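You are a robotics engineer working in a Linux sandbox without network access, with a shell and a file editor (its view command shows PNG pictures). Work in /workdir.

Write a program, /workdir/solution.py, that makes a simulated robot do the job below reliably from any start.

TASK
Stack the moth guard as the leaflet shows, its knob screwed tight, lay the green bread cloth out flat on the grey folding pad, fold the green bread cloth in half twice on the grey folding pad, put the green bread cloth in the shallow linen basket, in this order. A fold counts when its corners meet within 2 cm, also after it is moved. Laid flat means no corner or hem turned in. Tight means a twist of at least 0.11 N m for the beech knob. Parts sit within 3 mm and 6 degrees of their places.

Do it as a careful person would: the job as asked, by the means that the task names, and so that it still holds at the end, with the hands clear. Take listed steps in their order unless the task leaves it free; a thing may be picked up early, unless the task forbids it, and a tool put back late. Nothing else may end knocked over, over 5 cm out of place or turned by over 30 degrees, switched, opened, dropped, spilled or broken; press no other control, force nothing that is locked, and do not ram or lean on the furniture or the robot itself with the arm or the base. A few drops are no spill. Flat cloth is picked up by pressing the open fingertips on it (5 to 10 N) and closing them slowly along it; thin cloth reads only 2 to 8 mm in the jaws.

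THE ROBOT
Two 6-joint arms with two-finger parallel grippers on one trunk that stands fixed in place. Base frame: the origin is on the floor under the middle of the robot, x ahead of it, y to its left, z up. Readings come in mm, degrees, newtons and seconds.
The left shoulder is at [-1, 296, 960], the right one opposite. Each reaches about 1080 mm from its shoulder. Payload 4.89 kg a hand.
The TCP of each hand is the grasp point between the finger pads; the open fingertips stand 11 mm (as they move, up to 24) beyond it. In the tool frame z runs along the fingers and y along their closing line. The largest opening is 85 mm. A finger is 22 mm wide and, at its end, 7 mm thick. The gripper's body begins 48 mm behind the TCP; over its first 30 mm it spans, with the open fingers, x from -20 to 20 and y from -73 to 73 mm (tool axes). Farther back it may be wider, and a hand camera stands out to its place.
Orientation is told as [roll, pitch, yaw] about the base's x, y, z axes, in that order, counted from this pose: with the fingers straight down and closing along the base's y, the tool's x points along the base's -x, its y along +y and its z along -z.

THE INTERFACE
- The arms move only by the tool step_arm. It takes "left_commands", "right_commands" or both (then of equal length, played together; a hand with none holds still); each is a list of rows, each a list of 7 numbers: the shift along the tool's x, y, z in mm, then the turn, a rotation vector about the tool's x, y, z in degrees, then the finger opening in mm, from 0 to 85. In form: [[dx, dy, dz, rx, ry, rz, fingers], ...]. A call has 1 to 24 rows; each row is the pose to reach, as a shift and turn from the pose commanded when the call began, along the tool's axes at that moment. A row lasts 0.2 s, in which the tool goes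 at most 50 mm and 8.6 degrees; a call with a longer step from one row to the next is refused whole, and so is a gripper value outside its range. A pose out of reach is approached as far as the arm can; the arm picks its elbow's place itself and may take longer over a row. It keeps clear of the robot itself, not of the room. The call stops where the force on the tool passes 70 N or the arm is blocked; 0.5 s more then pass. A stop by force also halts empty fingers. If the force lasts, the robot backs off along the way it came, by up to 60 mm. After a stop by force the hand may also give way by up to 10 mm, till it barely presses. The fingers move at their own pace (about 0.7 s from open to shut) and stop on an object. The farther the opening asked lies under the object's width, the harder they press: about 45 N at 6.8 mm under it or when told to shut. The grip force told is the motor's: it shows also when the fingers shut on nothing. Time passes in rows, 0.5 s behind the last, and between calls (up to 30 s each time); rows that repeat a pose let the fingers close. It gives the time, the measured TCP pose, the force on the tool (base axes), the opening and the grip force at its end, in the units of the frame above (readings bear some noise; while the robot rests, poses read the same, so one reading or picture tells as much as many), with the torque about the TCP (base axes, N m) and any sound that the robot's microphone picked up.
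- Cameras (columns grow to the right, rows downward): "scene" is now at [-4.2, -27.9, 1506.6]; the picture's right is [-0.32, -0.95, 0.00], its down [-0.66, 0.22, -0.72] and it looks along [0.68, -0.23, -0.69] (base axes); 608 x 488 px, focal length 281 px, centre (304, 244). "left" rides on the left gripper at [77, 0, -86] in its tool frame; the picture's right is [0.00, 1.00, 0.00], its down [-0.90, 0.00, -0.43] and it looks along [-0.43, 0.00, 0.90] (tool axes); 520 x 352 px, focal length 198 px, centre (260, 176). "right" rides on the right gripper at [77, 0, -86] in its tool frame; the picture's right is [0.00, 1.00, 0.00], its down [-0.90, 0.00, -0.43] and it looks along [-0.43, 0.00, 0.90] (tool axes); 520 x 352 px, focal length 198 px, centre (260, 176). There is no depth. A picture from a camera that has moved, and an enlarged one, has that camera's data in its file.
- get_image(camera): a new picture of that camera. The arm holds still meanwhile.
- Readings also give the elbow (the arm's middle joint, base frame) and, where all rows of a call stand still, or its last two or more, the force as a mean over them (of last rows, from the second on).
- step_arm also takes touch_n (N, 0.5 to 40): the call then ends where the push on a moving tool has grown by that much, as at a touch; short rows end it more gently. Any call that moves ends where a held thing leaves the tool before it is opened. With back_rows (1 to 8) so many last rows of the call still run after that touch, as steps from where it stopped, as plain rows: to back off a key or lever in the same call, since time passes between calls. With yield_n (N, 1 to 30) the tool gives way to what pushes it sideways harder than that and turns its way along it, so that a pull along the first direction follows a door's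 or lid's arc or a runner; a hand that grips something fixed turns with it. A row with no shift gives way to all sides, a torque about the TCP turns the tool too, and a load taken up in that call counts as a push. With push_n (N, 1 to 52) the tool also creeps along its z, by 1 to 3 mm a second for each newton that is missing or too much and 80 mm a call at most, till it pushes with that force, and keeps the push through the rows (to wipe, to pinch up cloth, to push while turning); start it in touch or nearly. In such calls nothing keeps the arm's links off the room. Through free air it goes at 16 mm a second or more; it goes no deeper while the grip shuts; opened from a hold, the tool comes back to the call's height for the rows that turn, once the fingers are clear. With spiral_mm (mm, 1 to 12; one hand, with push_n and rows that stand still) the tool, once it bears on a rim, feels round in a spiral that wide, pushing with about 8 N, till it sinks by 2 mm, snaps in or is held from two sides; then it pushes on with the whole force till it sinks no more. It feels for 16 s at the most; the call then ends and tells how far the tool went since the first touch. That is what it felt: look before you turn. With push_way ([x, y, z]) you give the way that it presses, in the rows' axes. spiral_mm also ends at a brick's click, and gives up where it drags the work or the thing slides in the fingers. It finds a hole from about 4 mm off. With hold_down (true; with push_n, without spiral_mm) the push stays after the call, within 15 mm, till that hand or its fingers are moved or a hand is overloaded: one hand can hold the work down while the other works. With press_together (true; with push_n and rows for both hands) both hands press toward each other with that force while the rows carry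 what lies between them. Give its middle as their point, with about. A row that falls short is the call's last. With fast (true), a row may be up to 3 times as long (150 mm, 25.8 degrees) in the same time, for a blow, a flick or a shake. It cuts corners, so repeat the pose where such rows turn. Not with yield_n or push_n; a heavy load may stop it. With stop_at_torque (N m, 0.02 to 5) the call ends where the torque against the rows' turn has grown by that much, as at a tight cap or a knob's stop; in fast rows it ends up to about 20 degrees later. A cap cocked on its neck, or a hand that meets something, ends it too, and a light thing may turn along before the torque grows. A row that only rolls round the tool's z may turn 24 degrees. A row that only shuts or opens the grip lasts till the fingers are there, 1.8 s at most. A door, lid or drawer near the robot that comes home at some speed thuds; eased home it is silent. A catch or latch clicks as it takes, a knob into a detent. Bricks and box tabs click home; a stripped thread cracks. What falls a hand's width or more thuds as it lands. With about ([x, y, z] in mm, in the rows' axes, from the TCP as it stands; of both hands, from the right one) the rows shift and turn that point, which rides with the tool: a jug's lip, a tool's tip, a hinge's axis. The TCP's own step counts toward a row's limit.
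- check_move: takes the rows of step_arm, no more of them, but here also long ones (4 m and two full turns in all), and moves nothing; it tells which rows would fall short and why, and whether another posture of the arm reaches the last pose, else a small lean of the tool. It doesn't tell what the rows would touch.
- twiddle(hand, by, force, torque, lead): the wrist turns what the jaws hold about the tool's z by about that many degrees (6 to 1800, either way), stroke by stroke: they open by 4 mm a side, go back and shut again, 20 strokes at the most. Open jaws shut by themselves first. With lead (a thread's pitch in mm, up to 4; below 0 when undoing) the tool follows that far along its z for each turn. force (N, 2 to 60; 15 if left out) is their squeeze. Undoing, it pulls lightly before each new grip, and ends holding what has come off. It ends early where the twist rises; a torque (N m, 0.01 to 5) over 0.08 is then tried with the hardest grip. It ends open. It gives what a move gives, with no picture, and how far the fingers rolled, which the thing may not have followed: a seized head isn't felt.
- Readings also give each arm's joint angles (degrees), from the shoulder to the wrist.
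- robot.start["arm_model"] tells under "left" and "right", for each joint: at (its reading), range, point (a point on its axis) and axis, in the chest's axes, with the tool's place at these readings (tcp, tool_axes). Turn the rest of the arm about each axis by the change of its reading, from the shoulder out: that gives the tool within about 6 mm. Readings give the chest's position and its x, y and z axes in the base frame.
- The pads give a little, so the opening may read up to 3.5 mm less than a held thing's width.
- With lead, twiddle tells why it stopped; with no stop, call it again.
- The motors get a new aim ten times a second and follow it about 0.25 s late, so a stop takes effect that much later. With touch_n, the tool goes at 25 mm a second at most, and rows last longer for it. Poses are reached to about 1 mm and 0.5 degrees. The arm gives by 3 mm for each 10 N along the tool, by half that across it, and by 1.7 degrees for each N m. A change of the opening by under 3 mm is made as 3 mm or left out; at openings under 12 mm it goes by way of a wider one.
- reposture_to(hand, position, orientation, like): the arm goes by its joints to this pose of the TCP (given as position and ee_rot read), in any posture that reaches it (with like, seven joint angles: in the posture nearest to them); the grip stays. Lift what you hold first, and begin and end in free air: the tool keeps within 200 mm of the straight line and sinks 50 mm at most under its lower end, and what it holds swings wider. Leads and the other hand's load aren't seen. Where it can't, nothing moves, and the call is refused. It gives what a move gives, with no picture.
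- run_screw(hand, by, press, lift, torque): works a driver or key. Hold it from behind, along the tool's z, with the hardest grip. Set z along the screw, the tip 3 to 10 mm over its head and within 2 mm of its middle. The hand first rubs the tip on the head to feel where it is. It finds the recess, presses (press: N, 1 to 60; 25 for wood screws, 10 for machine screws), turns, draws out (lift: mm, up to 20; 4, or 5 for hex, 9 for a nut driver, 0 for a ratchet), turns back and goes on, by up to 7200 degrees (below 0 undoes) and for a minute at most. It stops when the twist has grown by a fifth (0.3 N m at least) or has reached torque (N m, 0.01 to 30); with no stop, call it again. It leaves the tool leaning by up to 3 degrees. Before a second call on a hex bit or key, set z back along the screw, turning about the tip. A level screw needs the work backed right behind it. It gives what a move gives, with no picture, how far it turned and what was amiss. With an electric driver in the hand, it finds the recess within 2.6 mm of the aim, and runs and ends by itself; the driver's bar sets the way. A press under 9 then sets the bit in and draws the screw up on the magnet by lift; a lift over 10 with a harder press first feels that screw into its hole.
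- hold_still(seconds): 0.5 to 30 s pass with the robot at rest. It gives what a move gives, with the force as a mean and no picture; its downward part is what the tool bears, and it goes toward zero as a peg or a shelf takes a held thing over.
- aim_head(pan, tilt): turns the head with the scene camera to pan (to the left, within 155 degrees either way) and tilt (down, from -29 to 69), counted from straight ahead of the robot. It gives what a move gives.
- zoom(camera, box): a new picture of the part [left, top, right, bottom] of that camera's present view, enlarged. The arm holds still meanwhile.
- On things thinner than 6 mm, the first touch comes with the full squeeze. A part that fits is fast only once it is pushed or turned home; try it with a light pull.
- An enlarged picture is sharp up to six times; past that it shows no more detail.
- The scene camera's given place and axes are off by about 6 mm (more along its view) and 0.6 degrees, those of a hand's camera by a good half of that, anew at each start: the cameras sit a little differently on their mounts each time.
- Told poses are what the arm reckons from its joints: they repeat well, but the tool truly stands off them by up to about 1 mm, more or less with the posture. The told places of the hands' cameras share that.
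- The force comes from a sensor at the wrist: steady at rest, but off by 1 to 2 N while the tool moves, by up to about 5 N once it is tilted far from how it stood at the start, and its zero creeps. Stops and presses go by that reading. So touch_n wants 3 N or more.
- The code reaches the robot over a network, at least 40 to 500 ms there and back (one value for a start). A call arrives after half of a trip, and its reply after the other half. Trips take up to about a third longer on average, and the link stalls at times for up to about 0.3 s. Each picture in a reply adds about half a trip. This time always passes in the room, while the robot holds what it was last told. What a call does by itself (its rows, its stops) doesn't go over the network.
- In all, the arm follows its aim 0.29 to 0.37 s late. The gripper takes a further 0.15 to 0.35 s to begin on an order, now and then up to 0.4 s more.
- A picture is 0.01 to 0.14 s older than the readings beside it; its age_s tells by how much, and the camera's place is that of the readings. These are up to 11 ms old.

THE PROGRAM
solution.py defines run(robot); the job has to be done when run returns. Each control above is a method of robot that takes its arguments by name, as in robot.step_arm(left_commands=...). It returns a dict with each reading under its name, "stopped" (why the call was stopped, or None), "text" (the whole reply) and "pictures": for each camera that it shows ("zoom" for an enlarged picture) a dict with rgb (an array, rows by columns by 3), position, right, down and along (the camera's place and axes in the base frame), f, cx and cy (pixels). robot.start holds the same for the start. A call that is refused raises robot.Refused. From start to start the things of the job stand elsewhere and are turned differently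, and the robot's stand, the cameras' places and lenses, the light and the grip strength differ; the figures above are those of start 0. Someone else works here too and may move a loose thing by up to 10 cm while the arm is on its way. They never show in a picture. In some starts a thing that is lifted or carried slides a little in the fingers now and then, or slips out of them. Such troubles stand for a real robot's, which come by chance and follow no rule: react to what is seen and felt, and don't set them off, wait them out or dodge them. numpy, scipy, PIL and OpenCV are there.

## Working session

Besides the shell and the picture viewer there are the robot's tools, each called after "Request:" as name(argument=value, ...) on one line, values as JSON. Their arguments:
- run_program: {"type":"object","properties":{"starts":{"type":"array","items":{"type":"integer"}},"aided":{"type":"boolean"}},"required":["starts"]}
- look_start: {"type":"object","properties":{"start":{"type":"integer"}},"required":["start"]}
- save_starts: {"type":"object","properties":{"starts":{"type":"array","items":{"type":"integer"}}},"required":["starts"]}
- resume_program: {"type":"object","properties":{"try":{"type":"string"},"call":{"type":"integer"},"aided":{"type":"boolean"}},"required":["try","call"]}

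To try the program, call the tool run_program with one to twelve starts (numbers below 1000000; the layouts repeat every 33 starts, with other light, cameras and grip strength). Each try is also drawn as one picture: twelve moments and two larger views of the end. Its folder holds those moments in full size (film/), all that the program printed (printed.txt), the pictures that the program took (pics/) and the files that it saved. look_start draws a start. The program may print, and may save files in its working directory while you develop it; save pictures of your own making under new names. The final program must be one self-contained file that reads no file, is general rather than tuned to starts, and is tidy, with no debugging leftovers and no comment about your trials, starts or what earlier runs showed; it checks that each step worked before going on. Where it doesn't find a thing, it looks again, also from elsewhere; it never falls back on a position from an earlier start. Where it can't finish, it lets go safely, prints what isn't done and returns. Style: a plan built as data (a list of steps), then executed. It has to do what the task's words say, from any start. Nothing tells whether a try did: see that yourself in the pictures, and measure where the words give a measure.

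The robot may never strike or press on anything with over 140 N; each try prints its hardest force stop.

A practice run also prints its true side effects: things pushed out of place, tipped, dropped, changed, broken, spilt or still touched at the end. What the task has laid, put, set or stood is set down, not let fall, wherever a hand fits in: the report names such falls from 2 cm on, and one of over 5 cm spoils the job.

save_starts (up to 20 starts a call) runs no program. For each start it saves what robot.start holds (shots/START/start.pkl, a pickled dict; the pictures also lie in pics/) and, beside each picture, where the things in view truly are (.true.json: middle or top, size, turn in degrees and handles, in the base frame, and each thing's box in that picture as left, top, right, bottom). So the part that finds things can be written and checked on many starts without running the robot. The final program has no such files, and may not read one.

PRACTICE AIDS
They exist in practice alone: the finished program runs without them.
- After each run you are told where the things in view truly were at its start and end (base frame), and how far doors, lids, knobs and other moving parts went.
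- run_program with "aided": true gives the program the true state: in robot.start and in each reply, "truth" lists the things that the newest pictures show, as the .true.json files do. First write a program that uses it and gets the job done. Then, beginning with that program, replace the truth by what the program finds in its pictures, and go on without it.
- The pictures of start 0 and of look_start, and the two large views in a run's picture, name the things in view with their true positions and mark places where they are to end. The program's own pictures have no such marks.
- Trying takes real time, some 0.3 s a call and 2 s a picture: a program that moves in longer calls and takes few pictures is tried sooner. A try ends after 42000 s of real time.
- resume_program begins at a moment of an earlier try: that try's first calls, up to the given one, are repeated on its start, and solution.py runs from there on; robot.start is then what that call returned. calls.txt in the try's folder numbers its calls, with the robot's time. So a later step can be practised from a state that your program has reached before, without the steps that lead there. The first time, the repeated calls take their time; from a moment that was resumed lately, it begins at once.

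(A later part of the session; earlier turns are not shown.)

```bash
cd /workdir && cat src/a_base.py src/dev.py
```

```text
import math

import cv2
import numpy as np
from scipy import ndimage
from scipy.optimize import least_squares
from scipy.spatial.transform import Rotation

UP = np.array([0.0, 0.0, 1.0])
FINGERS_DOWN = np.diag([-1.0, 1.0, -1.0])
HANDS = ("left", "right")


class Trouble(Exception):
    """A step cannot be finished."""


# ---------------------------------------------------------------- geometry

def unit(v):
    v = np.asarray(v, float)
    return v / max(np.linalg.norm(v), 1e-9)


def norm(v):
    return float(np.linalg.norm(v))


def at_height(p, z):
    return np.array([p[0], p[1], z], float)


def heading(deg):
    return np.array([math.cos(math.radians(deg)), math.sin(math.radians(deg)), 0.0])


def bearing(v):
    return math.degrees(math.atan2(v[1], v[0]))


def wrap(deg, period=360.0):
    return (deg + period / 2) % period - period / 2


def turn(axis, deg):
    return Rotation.from_rotvec(unit(axis) * deg, degrees=True).as_matrix()


def turn_vector(matrix):
    return Rotation.from_matrix(matrix).as_rotvec(degrees=True)


def tool_axes(yaw, lean=0.0, toward=None):
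    """Fingers down and turned by yaw, then leaned so that they point toward a bearing."""
    axes = turn(UP, yaw) @ FINGERS_DOWN
    if lean:
        axes = turn(np.cross(heading(yaw if toward is None else toward), UP), lean) @ axes
    return axes


class Picture:
    """A camera picture with its pinhole model."""

    def __init__(self, data):
        self.rgb = np.ascontiguousarray(data["rgb"])
        self.position = np.array(data["position"], float)
        self.axes = np.array([unit(data[k]) for k in ("right", "down", "along")])
        self.f = float(data["f"])
        self.centre = np.array([data["cx"], data["cy"]], float) - 0.5
        self.size = np.array(self.rgb.shape[1::-1])

    def pixel(self, points):
        local = (np.asarray(points, float) - self.position) @ self.axes.T
        return self.centre + self.f * local[..., :2] / np.maximum(local[..., 2:], 1e-3)

    def ray(self, pixels):
        flat = (np.asarray(pixels, float) - self.centre) / self.f
        rays = np.concatenate([flat, np.ones_like(flat[..., :1])], -1) @ self.axes
        return rays / np.linalg.norm(rays, axis=-1, keepdims=True)

    def on_plane(self, pixels, z):
        rays = self.ray(pixels)
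        return self.position + rays * (z - self.position[2]) / rays[..., 2:]


# ---------------------------------------------------------------- the arms

class Reach:
    """Inverse kinematics of one arm in the posture that it starts in."""

    def __init__(self, model, chest):
        point, axis = np.array(model["point"], float), np.array(model["axis"], float)
        self.base = point[0] + chest
        self.range = np.array(model["range"], float)
        across = unit(axis[1])
        flat = lambda v: v - across * (v @ across)
        self.upper, self.fore = norm(flat(point[3] - point[1])), norm(flat(point[4] - point[3]))
        self.offset = (point[5] - point[0]) @ across
        self.side = np.sign(self.offset)
        tcp, along = np.array(model["tcp"], float), np.array(model["tool_axes"], float)[2]
        self.hand = (tcp - point[5]) @ along
        self.wrist = abs((tcp - point[5]) @ unit(axis[5]))

    def solve(self, p, axes):
        """The spare reach in mm and the joint angles, with the places of the wrist."""
        centre = p - self.hand * axes[:, 2]
        d = centre - self.base
        radius = max(norm(d[:2]), abs(self.offset) + 1)
        azimuth = bearing(d) - math.degrees(math.asin(self.offset / radius))
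        out, across = heading(azimuth), heading(azimuth + 90)
        w = unit(np.cross(axes[:, 2], across))
        joint = centre - self.wrist * w
        x, z = (joint - self.base) @ out, joint[2] - self.base[2]
        span = math.hypot(x, z)
        cosine = (span ** 2 - self.upper ** 2 - self.fore ** 2) / (2 * self.upper * self.fore)
        elbow = math.acos(np.clip(cosine, -1, 1))
        inner = math.atan2(self.fore * math.sin(elbow), self.upper + self.fore * math.cos(elbow))
        shoulder = 90 - math.degrees(math.atan2(z, x) + inner)
        pitch = shoulder + math.degrees(elbow) + math.degrees(math.atan2(w[2], w @ out))
        roll = 90 - self.side * math.degrees(math.asin(np.clip(axes[:, 2] @ across, -1, 1)))
        spin = self.side * math.degrees(math.atan2(w @ axes[:, 1], -w @ axes[:, 0]))
        angles = np.array([self.side * azimuth, shoulder, 0, math.degrees(elbow), pitch, roll, spin])
        return self.upper + self.fore - span, angles, centre, joint - self.offset * across

    def margin(self, p, axes):
        """How comfortably a pose is reached; below zero it is not."""
        spare, angles, _, _ = self.solve(np.asarray(p, float), axes)
        room = np.minimum(angles - self.range[:, 0], self.range[:, 1] - angles)[[0, 1, 4, 5, 6]]
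        return min(spare - 6, 3 * (room.min() - 6), 3 * (66 - abs(angles[5] - 90)))


class Body:
    """The robot's controls in terms of poses in the base frame."""

    def __init__(self, robot):
        self.robot = robot
        self.state = dict(robot.start)
        chest = np.array(self.state["chest position"], float)
        self.reach = {h: Reach(self.state["arm_model"][h], chest) for h in HANDS}
        self.aim = {h: self.pose(h) for h in HANDS}
        self.opening = {h: min(85.0, self.width(h)) for h in HANDS}

    def pose(self, hand):
        angles = self.state[hand + "_ee_rot"]
        axes = Rotation.from_euler("xyz", angles, degrees=True).as_matrix() @ FINGERS_DOWN
        return np.array(self.state[hand + "_position"], float), axes

    def width(self, hand):
        return float(self.state[hand + "_grip_width"])

    def force(self, hand):
        return np.array(self.state[hand + "_wrist_force"], float)

    def call(self, name, **arguments):
        reply = getattr(self.robot, name)(**arguments)
        self.state.update(reply)
        return reply

    def play(self, poses, **options):
        """One call: poses maps a hand to its rows (position, axes, opening)."""
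        for hand, rows in poses.items():
            p0, axes0 = self.aim[hand]
            options[hand + "_commands"] = [
                [round(float(v), 3) for v in (*(axes0.T @ (p - p0)), *turn_vector(axes0.T @ axes), opening)]
                for p, axes, opening in rows]
        reply = self.call("step_arm", **options)
        bent = reply["stopped"] or any(k in options for k in ("push_n", "yield_n"))
        for hand, rows in poses.items():
            p, axes, self.opening[hand] = rows[-1]
            here, facing = self.pose(hand)
            astray = norm(here - p) > 4 or norm(turn_vector(facing.T @ axes)) > 2
            self.aim[hand] = (here, facing) if bent or astray else (np.array(p, float), axes)
        return reply

    def travel(self, ways, pace=45.0, spin=8.0, **options):
        """Moves hands together through waypoints (position, axes, opening); None keeps a value."""
        last = {h: (*self.aim[h], self.opening[h]) for h in ways}
        rows = {h: [] for h in ways}
        for leg in range(max(map(len, ways.values()))):
            goal = {h: tuple(old if new is None else new for old, new in zip(last[h], way[min(leg, len(way) - 1)]))
                    for h, way in ways.items()}
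            swing = {h: turn_vector(last[h][1].T @ goal[h][1]) for h in ways}
            count = max(1, *(math.ceil(max(norm(goal[h][0] - last[h][0]) / pace, norm(swing[h]) / spin) - 1e-6)
                             for h in ways))
            for h in ways:
                for t in np.arange(1, count + 1) / count:
                    rows[h].append((last[h][0] + t * (goal[h][0] - last[h][0]),
                                    last[h][1] @ Rotation.from_rotvec(t * swing[h], degrees=True).as_matrix(),
                                    goal[h][2]))
            last = goal
        total = len(next(iter(rows.values())))
        chunk = math.ceil(total / math.ceil(total / 24))
        for first in range(0, total, chunk):
            reply = self.play({h: r[first:first + chunk] for h, r in rows.items()}, **options)
            if reply["stopped"] or any(norm(self.pose(h)[0] - r[first:first + chunk][-1][0]) > 12
                                       for h, r in rows.items()):
                break
        return reply

    def go(self, hand, p=None, axes=None, opening=None, **options):
        return self.travel({hand: [(p, axes, opening)]}, **options)

    def look(self, camera):
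        return Picture(self.call("get_image", camera=camera)["pictures"][camera])

# ---- dev helpers
import time as _time, json as _json
_T0=_time.time()
def _fmt(x):
    if isinstance(x,(np.ndarray,list,tuple)):
        try: return str(np.round(np.array(x,float),1).tolist()).replace(' ','').replace('.0,',',').replace('.0]',']')
        except Exception: return str(x)
    if isinstance(x,(float,np.floating)): return f"{x:.2f}"
    return str(x)
def say(*a):
    with open('log.txt','a') as f: f.write(f"[{_time.time()-_T0:4.0f}|{_N[0]}|{_N[1]:.0f}s] "+' '.join(_fmt(x) for x in a)+'\n')
_N=[0,0.0]
_call=Body.call
def _logged(self,name,**kw):
    r=_call(self,name,**kw)
    _N[0]+=1; _N[1]=self.state.get('time_s',0)
    rec={'n':_N[0],'name':name,'opt':{k:v for k,v in kw.items() if 'commands' not in k}}
    rec.update({k:v for k,v in r.items() if k not in('pictures','text')})
    with open('calls.jsonl','a') as f: f.write(_json.dumps(rec,default=lambda o:np.asarray(o).tolist())+'\n')
    for k,p in r['pictures'].items():
        nm=f"p{_N[0]:03d}_{kw.get('camera',k)[0]}{'z' if k=='zoom' else ''}"
        cv2.imwrite(nm+'.png',np.ascontiguousarray(p['rgb'][...,::-1]))
        meta={a:b for a,b in p.items() if a!='rgb'}; meta['truth']=r.get('truth'); meta['state']={a:b for a,b in self.state.items() if a.startswith(('left_','right_'))}
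        _json.dump(meta,open(nm+'.json','w'),default=lambda o:np.asarray(o).tolist())
    if r['stopped'] and 'as much as was asked' not in r['stopped']: say('STOP',name,r['stopped'][:150])
    for k,v in r.items():
        if 'out of reach' in k or 'itself' in k: say('SHORT',k[:30],str(v)[:110])
    return r
Body.call=_logged
_SEEN={}
def truth(b,name):
    t=[t for t in b.state.get('truth',[]) if t['name']==name]
    if t: _SEEN[name]=t
    return t or _SEEN.get(name,[])
def brief(b,h,tag=''):
    s=b.state
    say(tag,h[0],'p',s[h+'_position'],'F',s[h+'_wrist_force'],'w',s[h+'_grip_width'],'gf',s[h+'_grip_force'],[l[:70] for l in s['text'].split('\n') if not l.startswith(('left_','right_','chest','head','time_s','left joints','right joints','taken','stopped in','stops so'))])
def cloth(b,tag=''):
    for t in truth(b,'green bread cloth'):
        c=np.array(t['own_corners'])
        say(tag,'open',t['lies_open'],'top',t['top_z'],c,'sides',[int(norm(c[i]-c[(i+1)%4])) for i in range(4)])
        return c
def zoom_at(b,cam,ref,p,half):
    c=ref.pixel(p); h=ref.f*half/((np.array(p)-ref.position)@ref.axes[2]); asp=ref.size[0]/ref.size[1]
    box=[c[0]-h*asp,c[1]-h,c[0]+h*asp,c[1]+h]
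    box=[float(np.clip(v,0,ref.size[i%2])) for i,v in enumerate(box)]
    return Picture(b.call('zoom',camera=cam,box=box)['pictures']['zoom'])
def true_pad(b):
    f=truth(b,'moth guard foot')[0]; z0=f['foot_top_z'][0]-8.5
    p=truth(b,'grey folding pad')
    if p: return np.array(p[0]['top']),p[0]['yaw']+90
    t=truth(b,'moth guard board')[0]; yaw=t['yaw']+90
    return at_height(np.array(t['centre'])+heading(yaw)*45-heading(yaw+90)*346,z0),yaw
```

```bash
cd /workdir && cat src/d_outline.py exp/e4.py; cat tools/*.py tools/mk.sh
```

```text
# ---------------------------------------------------------------- seeing the cloth

def log_colours(rgb, blur=0.7):
    """Brightness, green over red and green over blue, all as logarithms."""
    logs = np.log(cv2.GaussianBlur(rgb.astype(np.float32), (0, 0), blur) + 6)
    return logs.mean(-1), logs[..., 1] - logs[..., 0], logs[..., 1] - logs[..., 2]


def disc(radius):
    return cv2.getStructuringElement(cv2.MORPH_ELLIPSE, (2 * int(radius) + 1,) * 2)


def opened(mask, radius):
    return cv2.morphologyEx(mask.astype(np.uint8), cv2.MORPH_OPEN, disc(radius)) > 0


def closed(mask, radius):
    return cv2.morphologyEx(mask.astype(np.uint8), cv2.MORPH_CLOSE, disc(radius)) > 0


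def largest(mask):
    labels, count = ndimage.label(mask)
    return labels == 1 + np.argmax(np.bincount(labels.ravel())[1:]) if count else mask


def sample(image, pixels):
    return ndimage.map_coordinates(image, [pixels[..., 1], pixels[..., 0]], order=1, mode="nearest")


def left_of(v):
    return np.stack([-v[..., 1], v[..., 0]], -1)


class Plan:
    """A picture redrawn on a level plane at 1 mm a cell; columns run along x, rows along y."""

    def __init__(self, picture, centre, half):
        self.origin = np.array(centre[:2], float) - half
        steps = np.arange(2 * half + 1.0)
        self.xy = np.stack(np.meshgrid(steps, steps), -1) + self.origin
        pixels = picture.pixel(np.dstack([self.xy, np.full(self.xy.shape[:2], centre[2])])).astype(np.float32)
        self.rgb = cv2.remap(picture.rgb, pixels[..., 0], pixels[..., 1], cv2.INTER_CUBIC,
                             borderMode=cv2.BORDER_REPLICATE)
        self.seen = np.all((pixels > 0) & (pixels < picture.size - 1), -1)


class Corner:
    """A true corner of the cloth with the hems that leave it, anticlockwise (+1) and clockwise (-1)."""

    def __init__(self, tip, hems):
        self.tip, self.hems = tip, hems
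        self.way = {s: unit(h[min(len(h) - 1, 22)] - tip) for s, h in hems.items()}
        self.inward = unit(self.way[1] + self.way[-1])
        self.length = {s: 2.0 * (len(h) - 1) for s, h in hems.items()}


class Outline:
    """The cloth from above: its rim every 2 mm, which parts of that are hem, and its true corners."""

    def __init__(self, picture, centre):
        plan = self.plan = Plan(picture, centre, 340)
        light, over_red, over_blue = log_colours(plan.rgb)
        green = over_red + 0.45 * over_blue
        middle = plan.seen & (np.abs(plan.xy - centre[:2]).max(-1) < 215)
        plain = np.percentile(green[middle], 20)
        tinted = green[middle & (green > plain + 0.14)]
        full = np.median(tinted) if tinted.size > 500 else plain + 0.3
        self.green = (green - plain) / (full - plain)
        self.light = light
        dyed = opened((self.green > 0.45) & plan.seen, 1)
        dyed = ndimage.binary_propagation(opened(self.green > 0.7, 4) & plan.seen, mask=closed(dyed, 9)) & dyed
        self.mask = ndimage.binary_fill_holes(largest(closed(dyed, 13)))
        self.area = float(self.mask.sum())
        self.corners = []
        if self.area < 3000:
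            return
        self.whole = not (ndimage.binary_dilation(self.mask, iterations=3) & ~plan.seen).any()
        self.middle = plan.xy[self.mask].mean(0)
        self.stripes = self.mask & opened(self.green < 0.4, 2)
        self.rim = self._trace()
        self.hem = self._hem_contrast()
        self.corners = self._find_corners()

    def _trace(self):
        found, _ = cv2.findContours(self.mask.astype(np.uint8), cv2.RETR_EXTERNAL, cv2.CHAIN_APPROX_NONE)
        rim = found[0][:, 0].astype(float)
        if cv2.contourArea(found[0], True) < 0:
            rim = rim[::-1]
        rim = ndimage.gaussian_filter1d(rim, 1.5, axis=0, mode="wrap")
        loop = np.vstack([rim, rim[:1]])
        run = np.r_[0, np.cumsum(np.linalg.norm(np.diff(loop, axis=0), axis=1))]
        marks = np.linspace(0, run[-1], int(run[-1] / 2), endpoint=False)
        return np.stack([np.interp(marks, run, loop[:, k]) for k in (0, 1)], -1) + self.plan.origin

    def _hem_contrast(self):
        """How plainly the stitched line of a hem runs beside each point of the rim."""
        smooth = ndimage.gaussian_filter1d(self.rim, 2.0, axis=0, mode="wrap")
        ahead = np.roll(smooth, -2, 0) - np.roll(smooth, 2, 0)
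        inward = left_of(ahead) / np.maximum(np.linalg.norm(ahead, axis=1, keepdims=True), 1e-6)
        depths = np.arange(2.0, 18.1, 0.5)
        strip = sample(self.light, smooth[:, None] + inward[:, None] * depths[:, None] - self.plan.origin)
        line = np.minimum(strip[:, :-14], strip[:, 14:]) - strip[:, 7:-7]
        line = ndimage.median_filter(ndimage.maximum_filter1d(line, 3, axis=1), (9, 1), mode="wrap")
        return line.max(1)

    def _find_corners(self):
        rim, count = self.rim, len(self.rim)
        ahead, behind = np.roll(rim, -12, 0) - np.roll(rim, -2, 0), np.roll(rim, 2, 0) - np.roll(rim, 12, 0)
        bend = np.degrees(np.arctan2((left_of(behind) * ahead).sum(1), (behind * ahead).sum(1)))
        jut = np.linalg.norm(rim - (np.roll(rim, 6, 0) + np.roll(rim, -6, 0)) / 2, axis=1) * np.sign(bend)
        peaks = np.flatnonzero((jut == ndimage.maximum_filter1d(jut, 15, mode="wrap")) & (bend > 58) & (bend < 122))
        kinks = (np.abs(bend) > 33) & (np.abs(jut) == ndimage.maximum_filter1d(np.abs(jut), 9, mode="wrap"))
        hemmed = self.hem > 0.035
        lost = ~ndimage.minimum_filter1d(ndimage.maximum_filter1d(hemmed, 13, mode="wrap"), 13, mode="wrap")
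        corners = []
        for peak in peaks:
            hems = {}
            for sense in (1, -1):
                order = (peak + sense * np.arange(min(count - 1, 190))) % count
                stops = np.flatnonzero((kinks | lost)[order[8:]])
                end = 8 + stops[0] if len(stops) else len(order) - 1
                near = np.flatnonzero(kinks[order[end:end + 8]])
                end += near[0] if len(near) else 0
                if end >= 16 and hemmed[order[7:16]].mean() > 0.6:
                    hems[sense] = rim[order[:end + 1]]
            if len(hems) == 2:
                corner = Corner(rim[peak], hems)
                spot = np.linalg.norm(self.plan.xy - corner.tip - 52 * corner.inward, axis=-1) < 36
                if self.stripes[spot].mean() > 0.06:
                    corners.append(corner)
        return corners
def lean_for(b,h,tip,yaw,lo=0,toward=None):
    for lean in range(lo,80,3):
        ax=tool_axes(yaw,lean,toward)
        if b.reach[h].margin(tip-22*ax[:,2],ax)>3: return lean
    say('unreachable',h,tip,yaw); return 66
def radial(b,h,p): return bearing(p-b.reach[h].base)
def view(b,h,p,beta,dist=170,lean=70):
    ax=tool_axes(beta,lean)
    b.go(h,p-heading(beta)*dist+UP*60,ax,85)
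    b.look(h); b.call('zoom',camera=h,box=[130,30,390,206])
def side_grasp(b,h,p,beta,lean=75,op=70):
    ax=tool_axes(beta,lean)
    b.travel({h:[(p-110*ax[:,2],ax,op),(p-8*ax[:,2],ax,op)]},pace=30)
    b.look(h); cloth(b,'at')
    b.go(h,opening=0); brief(b,h,'air'); b.look(h)
def run(robot):
    b=Body(robot)
    ref=Picture(robot.start['pictures']['scene'])
    c=cloth(b)
    ctr=np.array(truth(b,'green bread cloth')[0]['centre'])
    mid,pyaw=true_pad(b); z0=mid[2]
    ex,ey=heading(pyaw),heading(pyaw+90)
    H=mid-ex*100+ey*60
    bl=radial(b,'left',H); br=radial(b,'right',H)
    b.travel({'left':[(at_height(H-heading(bl)*260,z0+260),tool_axes(bl,70),85)],'right':[(at_height(ctr,z0+150),tool_axes(0),60)]})
    b.go('right',at_height(ctr,z0+55))
    b.go('right',opening=0); brief(b,'right','heap')
    b.go('right',at_height(H,z0+560),tool_axes(br,15))
    zoom_at(b,'scene',ref,at_height(H,z0+330),300); c=cloth(b,'hang')
    i=np.argmin(c[:,2])
    view(b,'left',c[i],bl+25); view(b,'left',c[i],bl-10); c=cloth(b)
    side_grasp(b,'left',c[i]+UP*20,bl-10)
    d=heading(bl-10); span=min(norm(b.aim['left'][0]-b.aim['right'][0])-60,220)
    b.travel({'left':[(at_height(H-d*40,z0+400),tool_axes(bl-10,60),None)],'right':[(at_height(H+d*(span-40),z0+400),tool_axes(br+30,10),None)]})
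    zoom_at(b,'scene',ref,at_height(H,z0+330),300)
    b.go('right',opening=85)
    b.travel({'left':[(at_height(H,z0+600),tool_axes(bl,60),None)],'right':[(at_height(H-heading(75)*230,z0+300),tool_axes(75,60),None)]})
    zoom_at(b,'scene',ref,at_height(H,z0+370),300); c=cloth(b,'hangL'); b.look('left')
    i=np.argmin(c[:,2])
    for be in(70,45,20): view(b,'right',c[i]+UP*30,be,lean=62)
    c=cloth(b)
    side_grasp(b,'right',c[i]+UP*20,45,lean=62)
    b.travel({'left':[(at_height(H-d*150,z0+450),None,None)],'right':[(at_height(H+d*80,z0+450),tool_axes(45,20),None)]})
    zoom_at(b,'scene',ref,at_height(H,z0+330),300);cloth(b,'diag')
    b.go('left',opening=85)
    b.travel({'left':[(at_height(H-d*230,z0+280),tool_axes(bl-10,70),None)],'right':[(at_height(H,z0+540),tool_axes(45,10,br),None)]})
    for yaw in(45,0,-45,-90):
        b.go('right',axes=tool_axes(yaw,10,br),spin=23)
        b.look('left'); b.call('zoom',camera='left',box=[130,30,390,206]); c=cloth(b,f'turn {yaw}')
    p=b.aim['right'][0]; i=np.argmin(c[:,2]); j=max([(i+1)%4,(i+3)%4],key=lambda j:norm((c[j]-p)[:2]))
    yaw=wrap(-90+bearing(-d)-bearing(c[j]-p)); yaw=np.clip(yaw,br-165,br+165)
    b.travel({'right':[(None,tool_axes((yaw-90)/2,10,br),None),(None,tool_axes(yaw,10,br),None)]},spin=23)
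    b.call('hold_still',seconds=0.5); b.look('left'); c=cloth(b,'B')
    side_grasp(b,'left',c[j]+UP*18+d*15,bl-10)
    zoom_at(b,'scene',ref,at_height(H,z0+330),300)
    def both(m,half,z,yaw_):
        o={}
        for h,sg in(('left',1),('right',-1)):
            tip=at_height(m+sg*half*heading(yaw_+90),z)
            y=yaw_-40*sg; ax=tool_axes(y,lean_for(b,h,tip,y,30))
            o[h]=(tip-22*ax[:,2],ax,None)
        return o
    def move(seq,**kw): return b.travel({h:[x[h] for x in seq] for h in HANDS},**kw)
    b.go('right',axes=tool_axes(40,10,br),spin=23)
    yaw=pyaw+5; m=mid+ey*15
    move([both(m-ex*80,115,z0+420,yaw)])
    zoom_at(b,'scene',ref,at_height(m,z0+200),300); c=cloth(b,'two')
    move([both(m-ex*80,155,z0+420,yaw)],touch_n=3,pace=5)
    for h in HANDS: brief(b,h,'stretch')
    tips=[b.aim[h][0]+22*b.aim[h][1][:,2] for h in HANDS]; half=norm(tips[0]-tips[1])/2-4; say('half',half)
    zoom_at(b,'scene',ref,at_height(m,z0+200),300); c=cloth(b,'two')
    e=heading(yaw)
    move([both(m+e*130,half,z0+340,yaw)],pace=30)
    zoom_at(b,'scene',ref,at_height(m,z0+100),300); c=cloth(b,'far')
    move([both(m+e*x,half,z0+z,yaw) for x,z in((110,300),(20,210),(-70,110),(-165,25))],pace=25)
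    zoom_at(b,'scene',ref,at_height(m,z0+100),300); c=cloth(b,'down')
    b.travel({h:[(None,None,40)] for h in HANDS})
    b.travel({h:[(b.aim[h][0]+UP*60-e*30,None,None)] for h in HANDS})
    b.travel({'left':[(np.array([430,60,1000.]),tool_axes(-45,55),85)],'right':[(at_height(mid+[10,0,0],z0+360),tool_axes(0,-3),85)]})
    b.call('zoom',camera='right',box=[100,0,420,216]); c=cloth(b,'flat')
import sys,json
d=sys.argv[1]; lo=int(sys.argv[2]) if len(sys.argv)>2 else 0; hi=int(sys.argv[3]) if len(sys.argv)>3 else 9999
for l in open(d+'/calls.jsonl'):
    r=json.loads(l)
    if not lo<=r['n']<=hi: continue
    ex={k[:110]:str(v)[:160] for k,v in r.items() if not k.startswith(('left_','right_','chest','head','time_s','left joints','right joints','taken','truth','opt','name','stopped')) and k!='n' and 'times;' not in k}
    if len(sys.argv)<=2 and not ex: continue
    print(r['n'],r['name'],r.get('time_s'),r['opt'] if r['name']!='zoom' else '',ex or '',r.get('stopped') or '',*[f"{h[0]}:{r[h+'_position']} {r[h+'_ee_rot']} F{r[h+'_wrist_force']} w{r[h+'_grip_width']} g{r[h+'_grip_force']}".replace(', ',',') for h in('left','right') if h+'_position' in r and len(sys.argv)>2 and (len(sys.argv)<5 or sys.argv[4]==h[0])])
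import json,glob,os,sys,pickle
import numpy as np, cv2
def load(*parts):
    g={}
    for p in parts: exec(compile(open('/workdir/src/'+p).read(),p,'exec'),g)
    return g
def pic(g,f):
    m=json.load(open(f[:-4]+'.json')); m['rgb']=cv2.imread(f)[...,::-1]
    p=g['Picture'](m); p.meta=m
    return p
def tile(ims,cols,out='/workdir/view/a.png',scale=1):
    ims=[i if i.ndim==3 else np.dstack([i]*3) for i in ims]
    h=max(i.shape[0] for i in ims); w=max(i.shape[1] for i in ims)
    ims=[np.pad(i,((0,h-i.shape[0]),(0,w-i.shape[1]),(0,0))) for i in ims]
    while len(ims)%cols: ims.append(ims[0]*0)
    im=np.vstack([np.hstack(ims[i:i+cols]) for i in range(0,len(ims),cols)]).astype(np.uint8)
    if scale!=1: im=cv2.resize(im,None,fx=scale,fy=scale,interpolation=cv2.INTER_AREA)
    cv2.imwrite(out,im[...,::-1])
def label(im,t,y=14):
    cv2.putText(im,t,(3,y),0,0.45,(0,0,0),3); cv2.putText(im,t,(3,y),0,0.45,(255,255,0),1); return im
def things(s):
    T={}
    for c in ['scene','left','right']:
        for x in json.load(open(f'/workdir/shots/{s%33}/pics/000_{c}.true.json'))['things']:
            T[(x['name'],tuple(x.get('centre',x.get('top'))))]=x
    o={}
    for k,x in T.items(): o.setdefault(k[0],[]).append(x)
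    return o
import sys,glob,cv2,numpy as np,os
# mont.py cols width files...
cols=int(sys.argv[1]); w=int(sys.argv[2]); fs=sys.argv[3:]
ims=[]
h=int(w*0.8)
for f in fs:
    im=cv2.imread(f); s=min(w/im.shape[1],h/im.shape[0]); im=cv2.resize(im,None,fx=s,fy=s,interpolation=cv2.INTER_AREA)
    o=np.zeros((h,w,3),np.uint8); o[:im.shape[0],:im.shape[1]]=im[:h,:w]
    t=os.path.basename(f)[:-4]
    cv2.putText(o,t,(3,14),0,0.45,(0,0,0),3); cv2.putText(o,t,(3,14),0,0.45,(0,255,255),1)
    ims.append(o)
while len(ims)%cols: ims.append(ims[0]*0)
cv2.imwrite('/workdir/view/a.png',np.vstack([np.hstack(ims[i:i+cols]) for i in range(0,len(ims),cols)]))
import sys; sys.path.insert(0,'/workdir/tools')
from lib import *
import re,time
g=load('a_base.py','d_outline.py')
def padof(s):
    T=things(s); f=T['moth guard foot'][0]; z0=f['foot_top_z'][0]-8.5
    if 'grey folding pad' in T: return np.array(T['grey folding pad'][0]['top'])
    c=T['green bread cloth'][0]['centre']; return np.array([c[0],c[1],z0])
def draw(f):
    s=int(re.search(r'start(\d+)',f).group(1)); p=pic(g,f); ctr=padof(s)
    o=g['Outline'](p,ctr+[0,0,2]); im=o.plan.rgb.copy(); im[~o.plan.seen]//=3
    P=lambda q:tuple(int(round(v)) for v in np.array(q[:2])-o.plan.origin)
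    if o.area>=3000:
        for q,h in zip(o.rim,o.hem): cv2.circle(im,P(q),1,(255,255,0) if h>0.035 else (0,0,255),-1)
        for c in o.corners:
            cv2.circle(im,P(c.tip),8,(255,0,255),2)
            for s_,h in c.hems.items(): cv2.circle(im,P(h[-1]),4,(0,255,255),-1)
    for t in p.meta.get('truth') or []:
        for k in t.get('own_corners',[]): cv2.drawMarker(im,P(k),(255,0,0),0,9,2)
    im=np.ascontiguousarray(im.transpose(1,0,2)[::-1,::-1][70:-70,70:-70])
    return label(im,f"{s} {os.path.basename(f)[:4]} {o.area/330**2:.2f}",20)
if __name__=='__main__':
    cols=int(sys.argv[1]); tile([draw(f) for f in sys.argv[2:]],cols,scale=min(1,1600/541/cols))
#!/bin/bash
# usage: mk.sh file...   (concatenates into solution.py)
cd /workdir; cat "$@" > solution.py; python3 -m py_compile solution.py
```

```bash
cd /workdir && ls runs/009_start12 | head -100 | tr '\n' ' '; cat runs/009_start12/log.txt | cut -c1-220; python3 tools/mont.py 5 380 $(ls runs/009_start12/p*.png | head -20)
```

```text
calls.jsonl calls.txt film film.png log.txt p005_sz.json p005_sz.png p007_l.json p007_l.png p008_lz.json p008_lz.png p010_l.json p010_l.png p011_lz.json p011_lz.png p013_l.json p013_l.png p015_l.json p015_l.png p017_sz.json p017_sz.png p020_sz.json p020_sz.png p021_l.json p021_l.png p023_r.json p023_r.png p024_rz.json p024_rz.png p026_r.json p026_r.png p027_rz.json p027_rz.png p029_r.json p029_r.png p030_rz.json p030_rz.png p032_r.json p032_r.png p034_r.json p034_r.png p036_sz.json p036_sz.png p040_l.json p040_l.png p041_lz.json p041_lz.png p043_l.json p043_l.png p044_lz.json p044_lz.png p046_l.json p046_l.png p047_lz.json p047_lz.png p049_l.json p049_l.png p050_lz.json p050_lz.png p053_l.json p053_l.png p055_l.json p055_l.png p057_l.json p057_l.png p058_sz.json p058_sz.png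 p061_sz.json p061_sz.png p063_sz.json p063_sz.png p065_sz.json p065_sz.png p067_sz.json p067_sz.png p071_rz.json p071_rz.png pics printed.txt solution.py [   0|0|0s]  open 0.20 top 835.00 [[836,-133,749],[761,-247,744],[649,-241,744],[786,-118,767]] sides [136,112,185,55]
[  29|3|10s] heap r p [745.2,-181.9,798.5] F [0.1,-0.2,1] w 4.80 gf 8.70 []
[  46|5|13s] hang open 0.13 top 1304.00 [[753,-104,1094],[773,-181,1124],[667,-164,1182],[748,-94,1244]] sides [85,122,123,150]
[  73|11|17s]  open 0.13 top 1304.00 [[748,-101,1095],[768,-176,1122],[665,-165,1182],[748,-95,1244]] sides [82,119,125,149]
[  86|13|19s] at open 0.13 top 1304.00 [[745,-100,1095],[769,-178,1123],[666,-164,1181],[748,-95,1244]] sides [86,119,124,149]
[ 117|14|25s] air l p [742.4,-95.2,1117] F [1.9,1.8,-0.1] w 2.40 gf 13.20 []
[ 143|20|31s] hangL open 0.09 top 1366.00 [[715,-135,1330],[676,-131,1061],[750,-156,900],[807,-157,1066]] sides [271,178,175,280]
[ 161|30|36s]  open 0.09 top 1366.00 [[715,-135,1330],[680,-121,1060],[753,-140,901],[808,-159,1066]] sides [272,175,174,280]
[ 168|32|39s] at open 0.10 top 1366.00 [[715,-134,1330],[679,-119,1060],[757,-122,902],[808,-158,1066]] sides [272,176,175,280]
[ 173|33|41s] air r p [748.1,-144.9,924.9] F [-0.5,0.2,1.1] w 1.70 gf 29.20 []
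[ 183|36|43s] diag open 0.16 top 1217.00 [[619,-19,1180],[703,-155,959],[787,-202,1153],[753,-153,1034]] sides [272,216,133,239]
[ 200|41|48s] turn 45 open 0.11 top 1290.00 [[714,-43,818],[814,-125,1015],[732,-141,1239],[707,-93,956]] sides [235,239,288,146]
[ 205|44|50s] turn 0 open 0.11 top 1290.00 [[763,-64,816],[804,-140,1006],[727,-147,1240],[740,-106,953]] sides [208,246,290,145]
[ 211|47|51s] turn -45 open 0.11 top 1289.00 [[779,-103,813],[784,-199,1004],[717,-143,1240],[745,-132,953]] sides [213,251,288,146]
[ 217|50|52s] turn -90 open 0.11 top 1287.00 [[798,-141,811],[734,-221,999],[716,-135,1240],[756,-139,952]] sides [214,256,290,147]
[ 238|53|56s] B open 0.10 top 1287.00 [[633,-175,812],[682,-53,998],[728,-128,1238],[758,-139,942]] sides [227,255,297,183]
[ 247|55|59s] at open 0.09 top 1287.00 [[652,-172,809],[664,-69,998],[727,-128,1238],[759,-120,941]] sides [215,255,298,177]
[ 254|56|61s] air l p [686.6,-58.7,1018.2] F [1.8,1.9,0.3] w 1.70 gf 29.70 []
[ 282|61|65s] two open 0.15 top 1199.00 [[694,-103,837],[687,-58,1173],[773,-306,1153],[777,-305,830]] sides [339,263,323,218]
[ 294|62|68s] stretch l p [706.4,-31.8,1181.5] F [0.5,-1.2,-0.6] w 1.90 gf 30.20 []
[ 294|62|68s] stretch r p [765.7,-333.1,1182.4] F [-0.8,2.4,0.3] w 1.70 gf 30.30 []
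[ 294|62|68s] half 142.44
[ 295|63|68s] two open 0.10 top 1199.00 [[692,7,839],[683,-19,1175],[776,-338,1155],[768,-325,830]] sides [337,332,325,340]
[ 311|65|71s] far open 0.11 top 1120.00 [[907,33,760],[892,9,1097],[981,-302,1075],[976,-291,748]] sides [338,324,327,331]
[ 338|67|77s] down open 0.75 top 804.00 [[879,33,746],[605,-47,780],[704,-347,749],[972,-284,744]] sides [287,317,275,330]
[ 351|71|84s] flat open 0.84 top 788.00 [[879,33,746],[591,-37,744],[678,-345,744],[972,-284,744]] sides [296,320,300,330]
```

View /workdir/view/a.png

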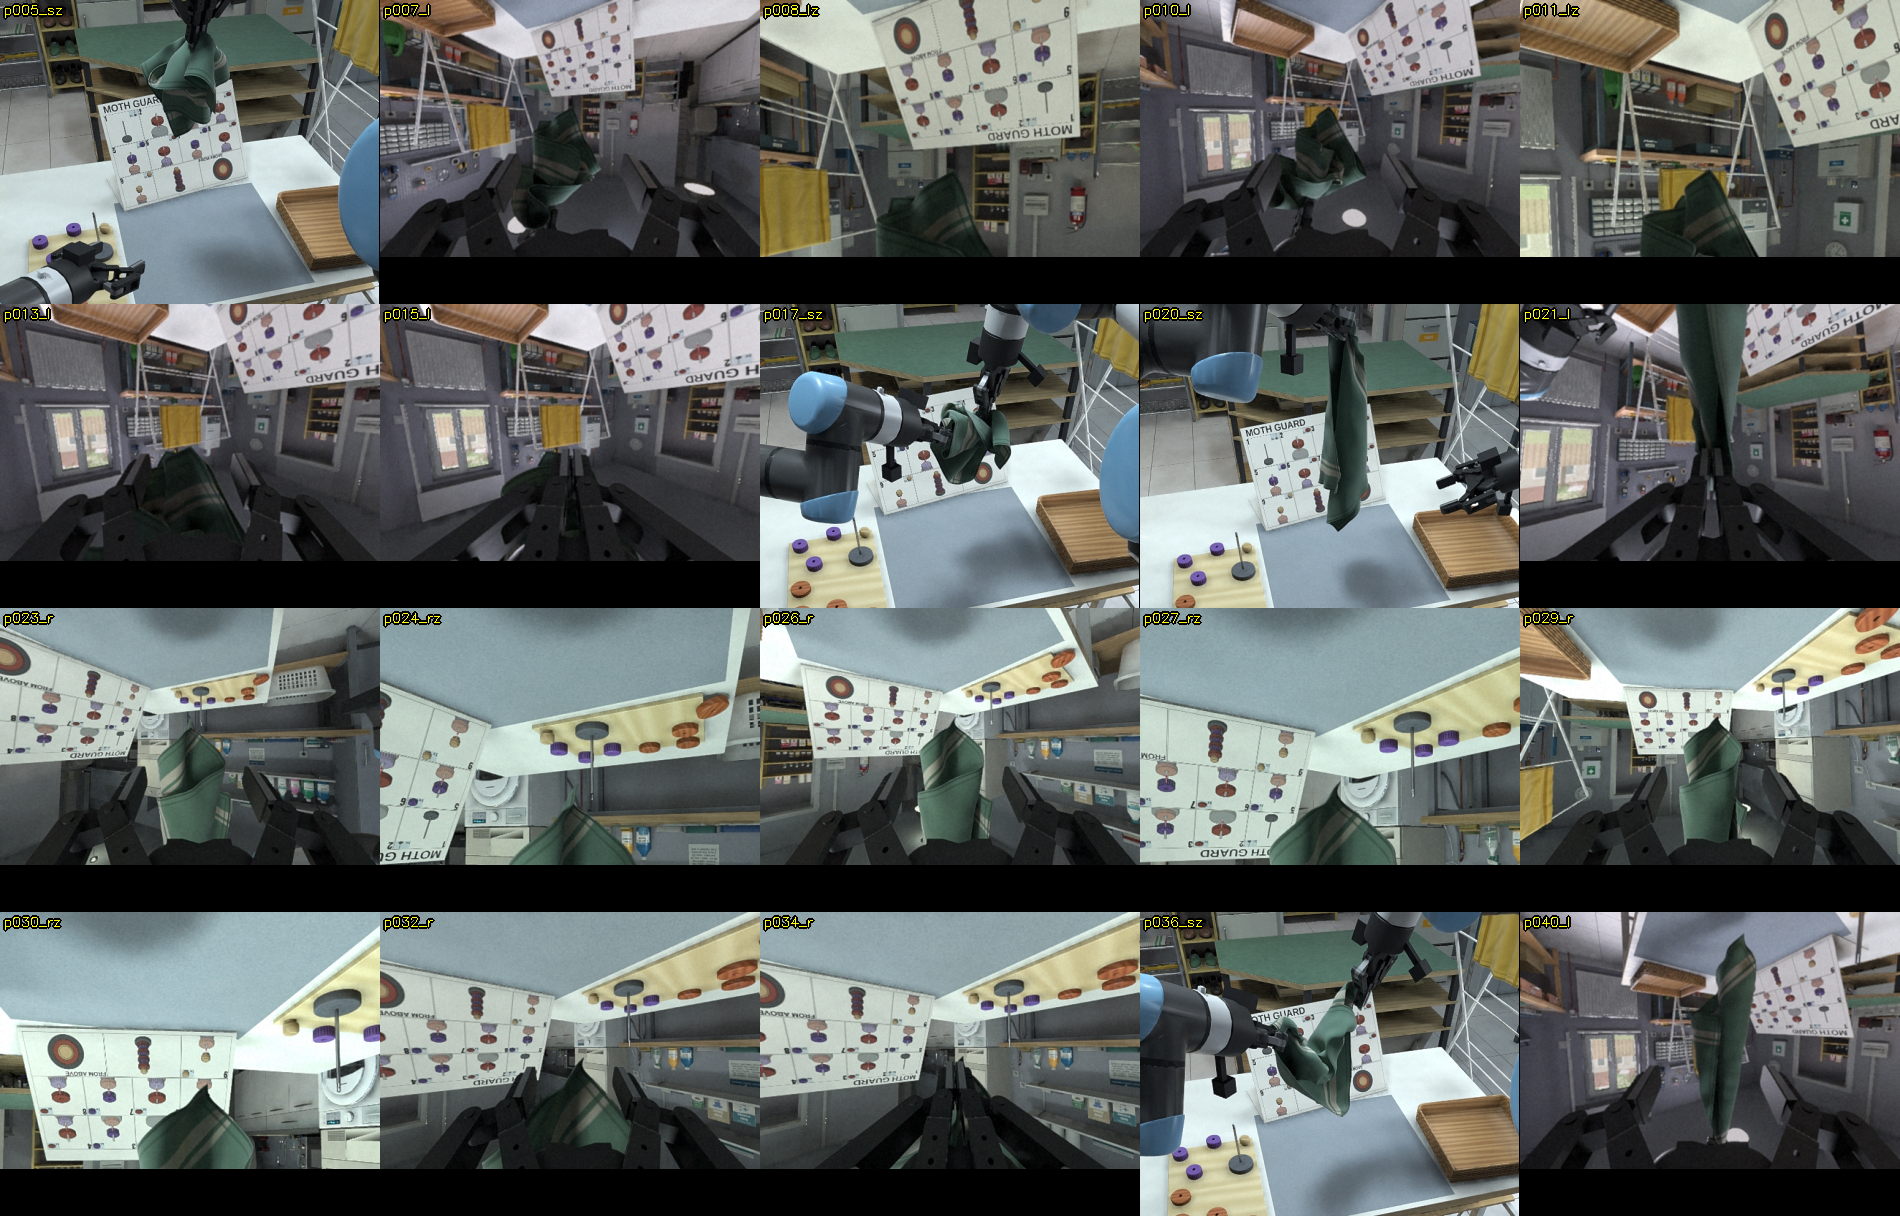

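View /workdir/start0/pics/000_scene.png

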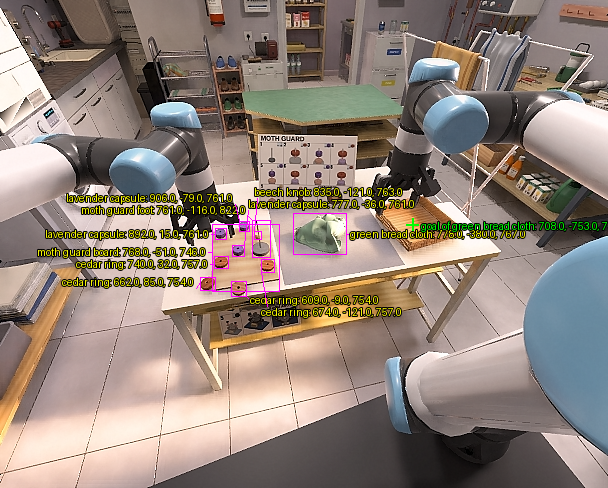

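```bash
cd /workdir && python3 tools/mont.py 5 380 $(ls runs/009_start12/p*.png | tail -16 | head -16 | grep -v p040)
```

```text
(no output)
```

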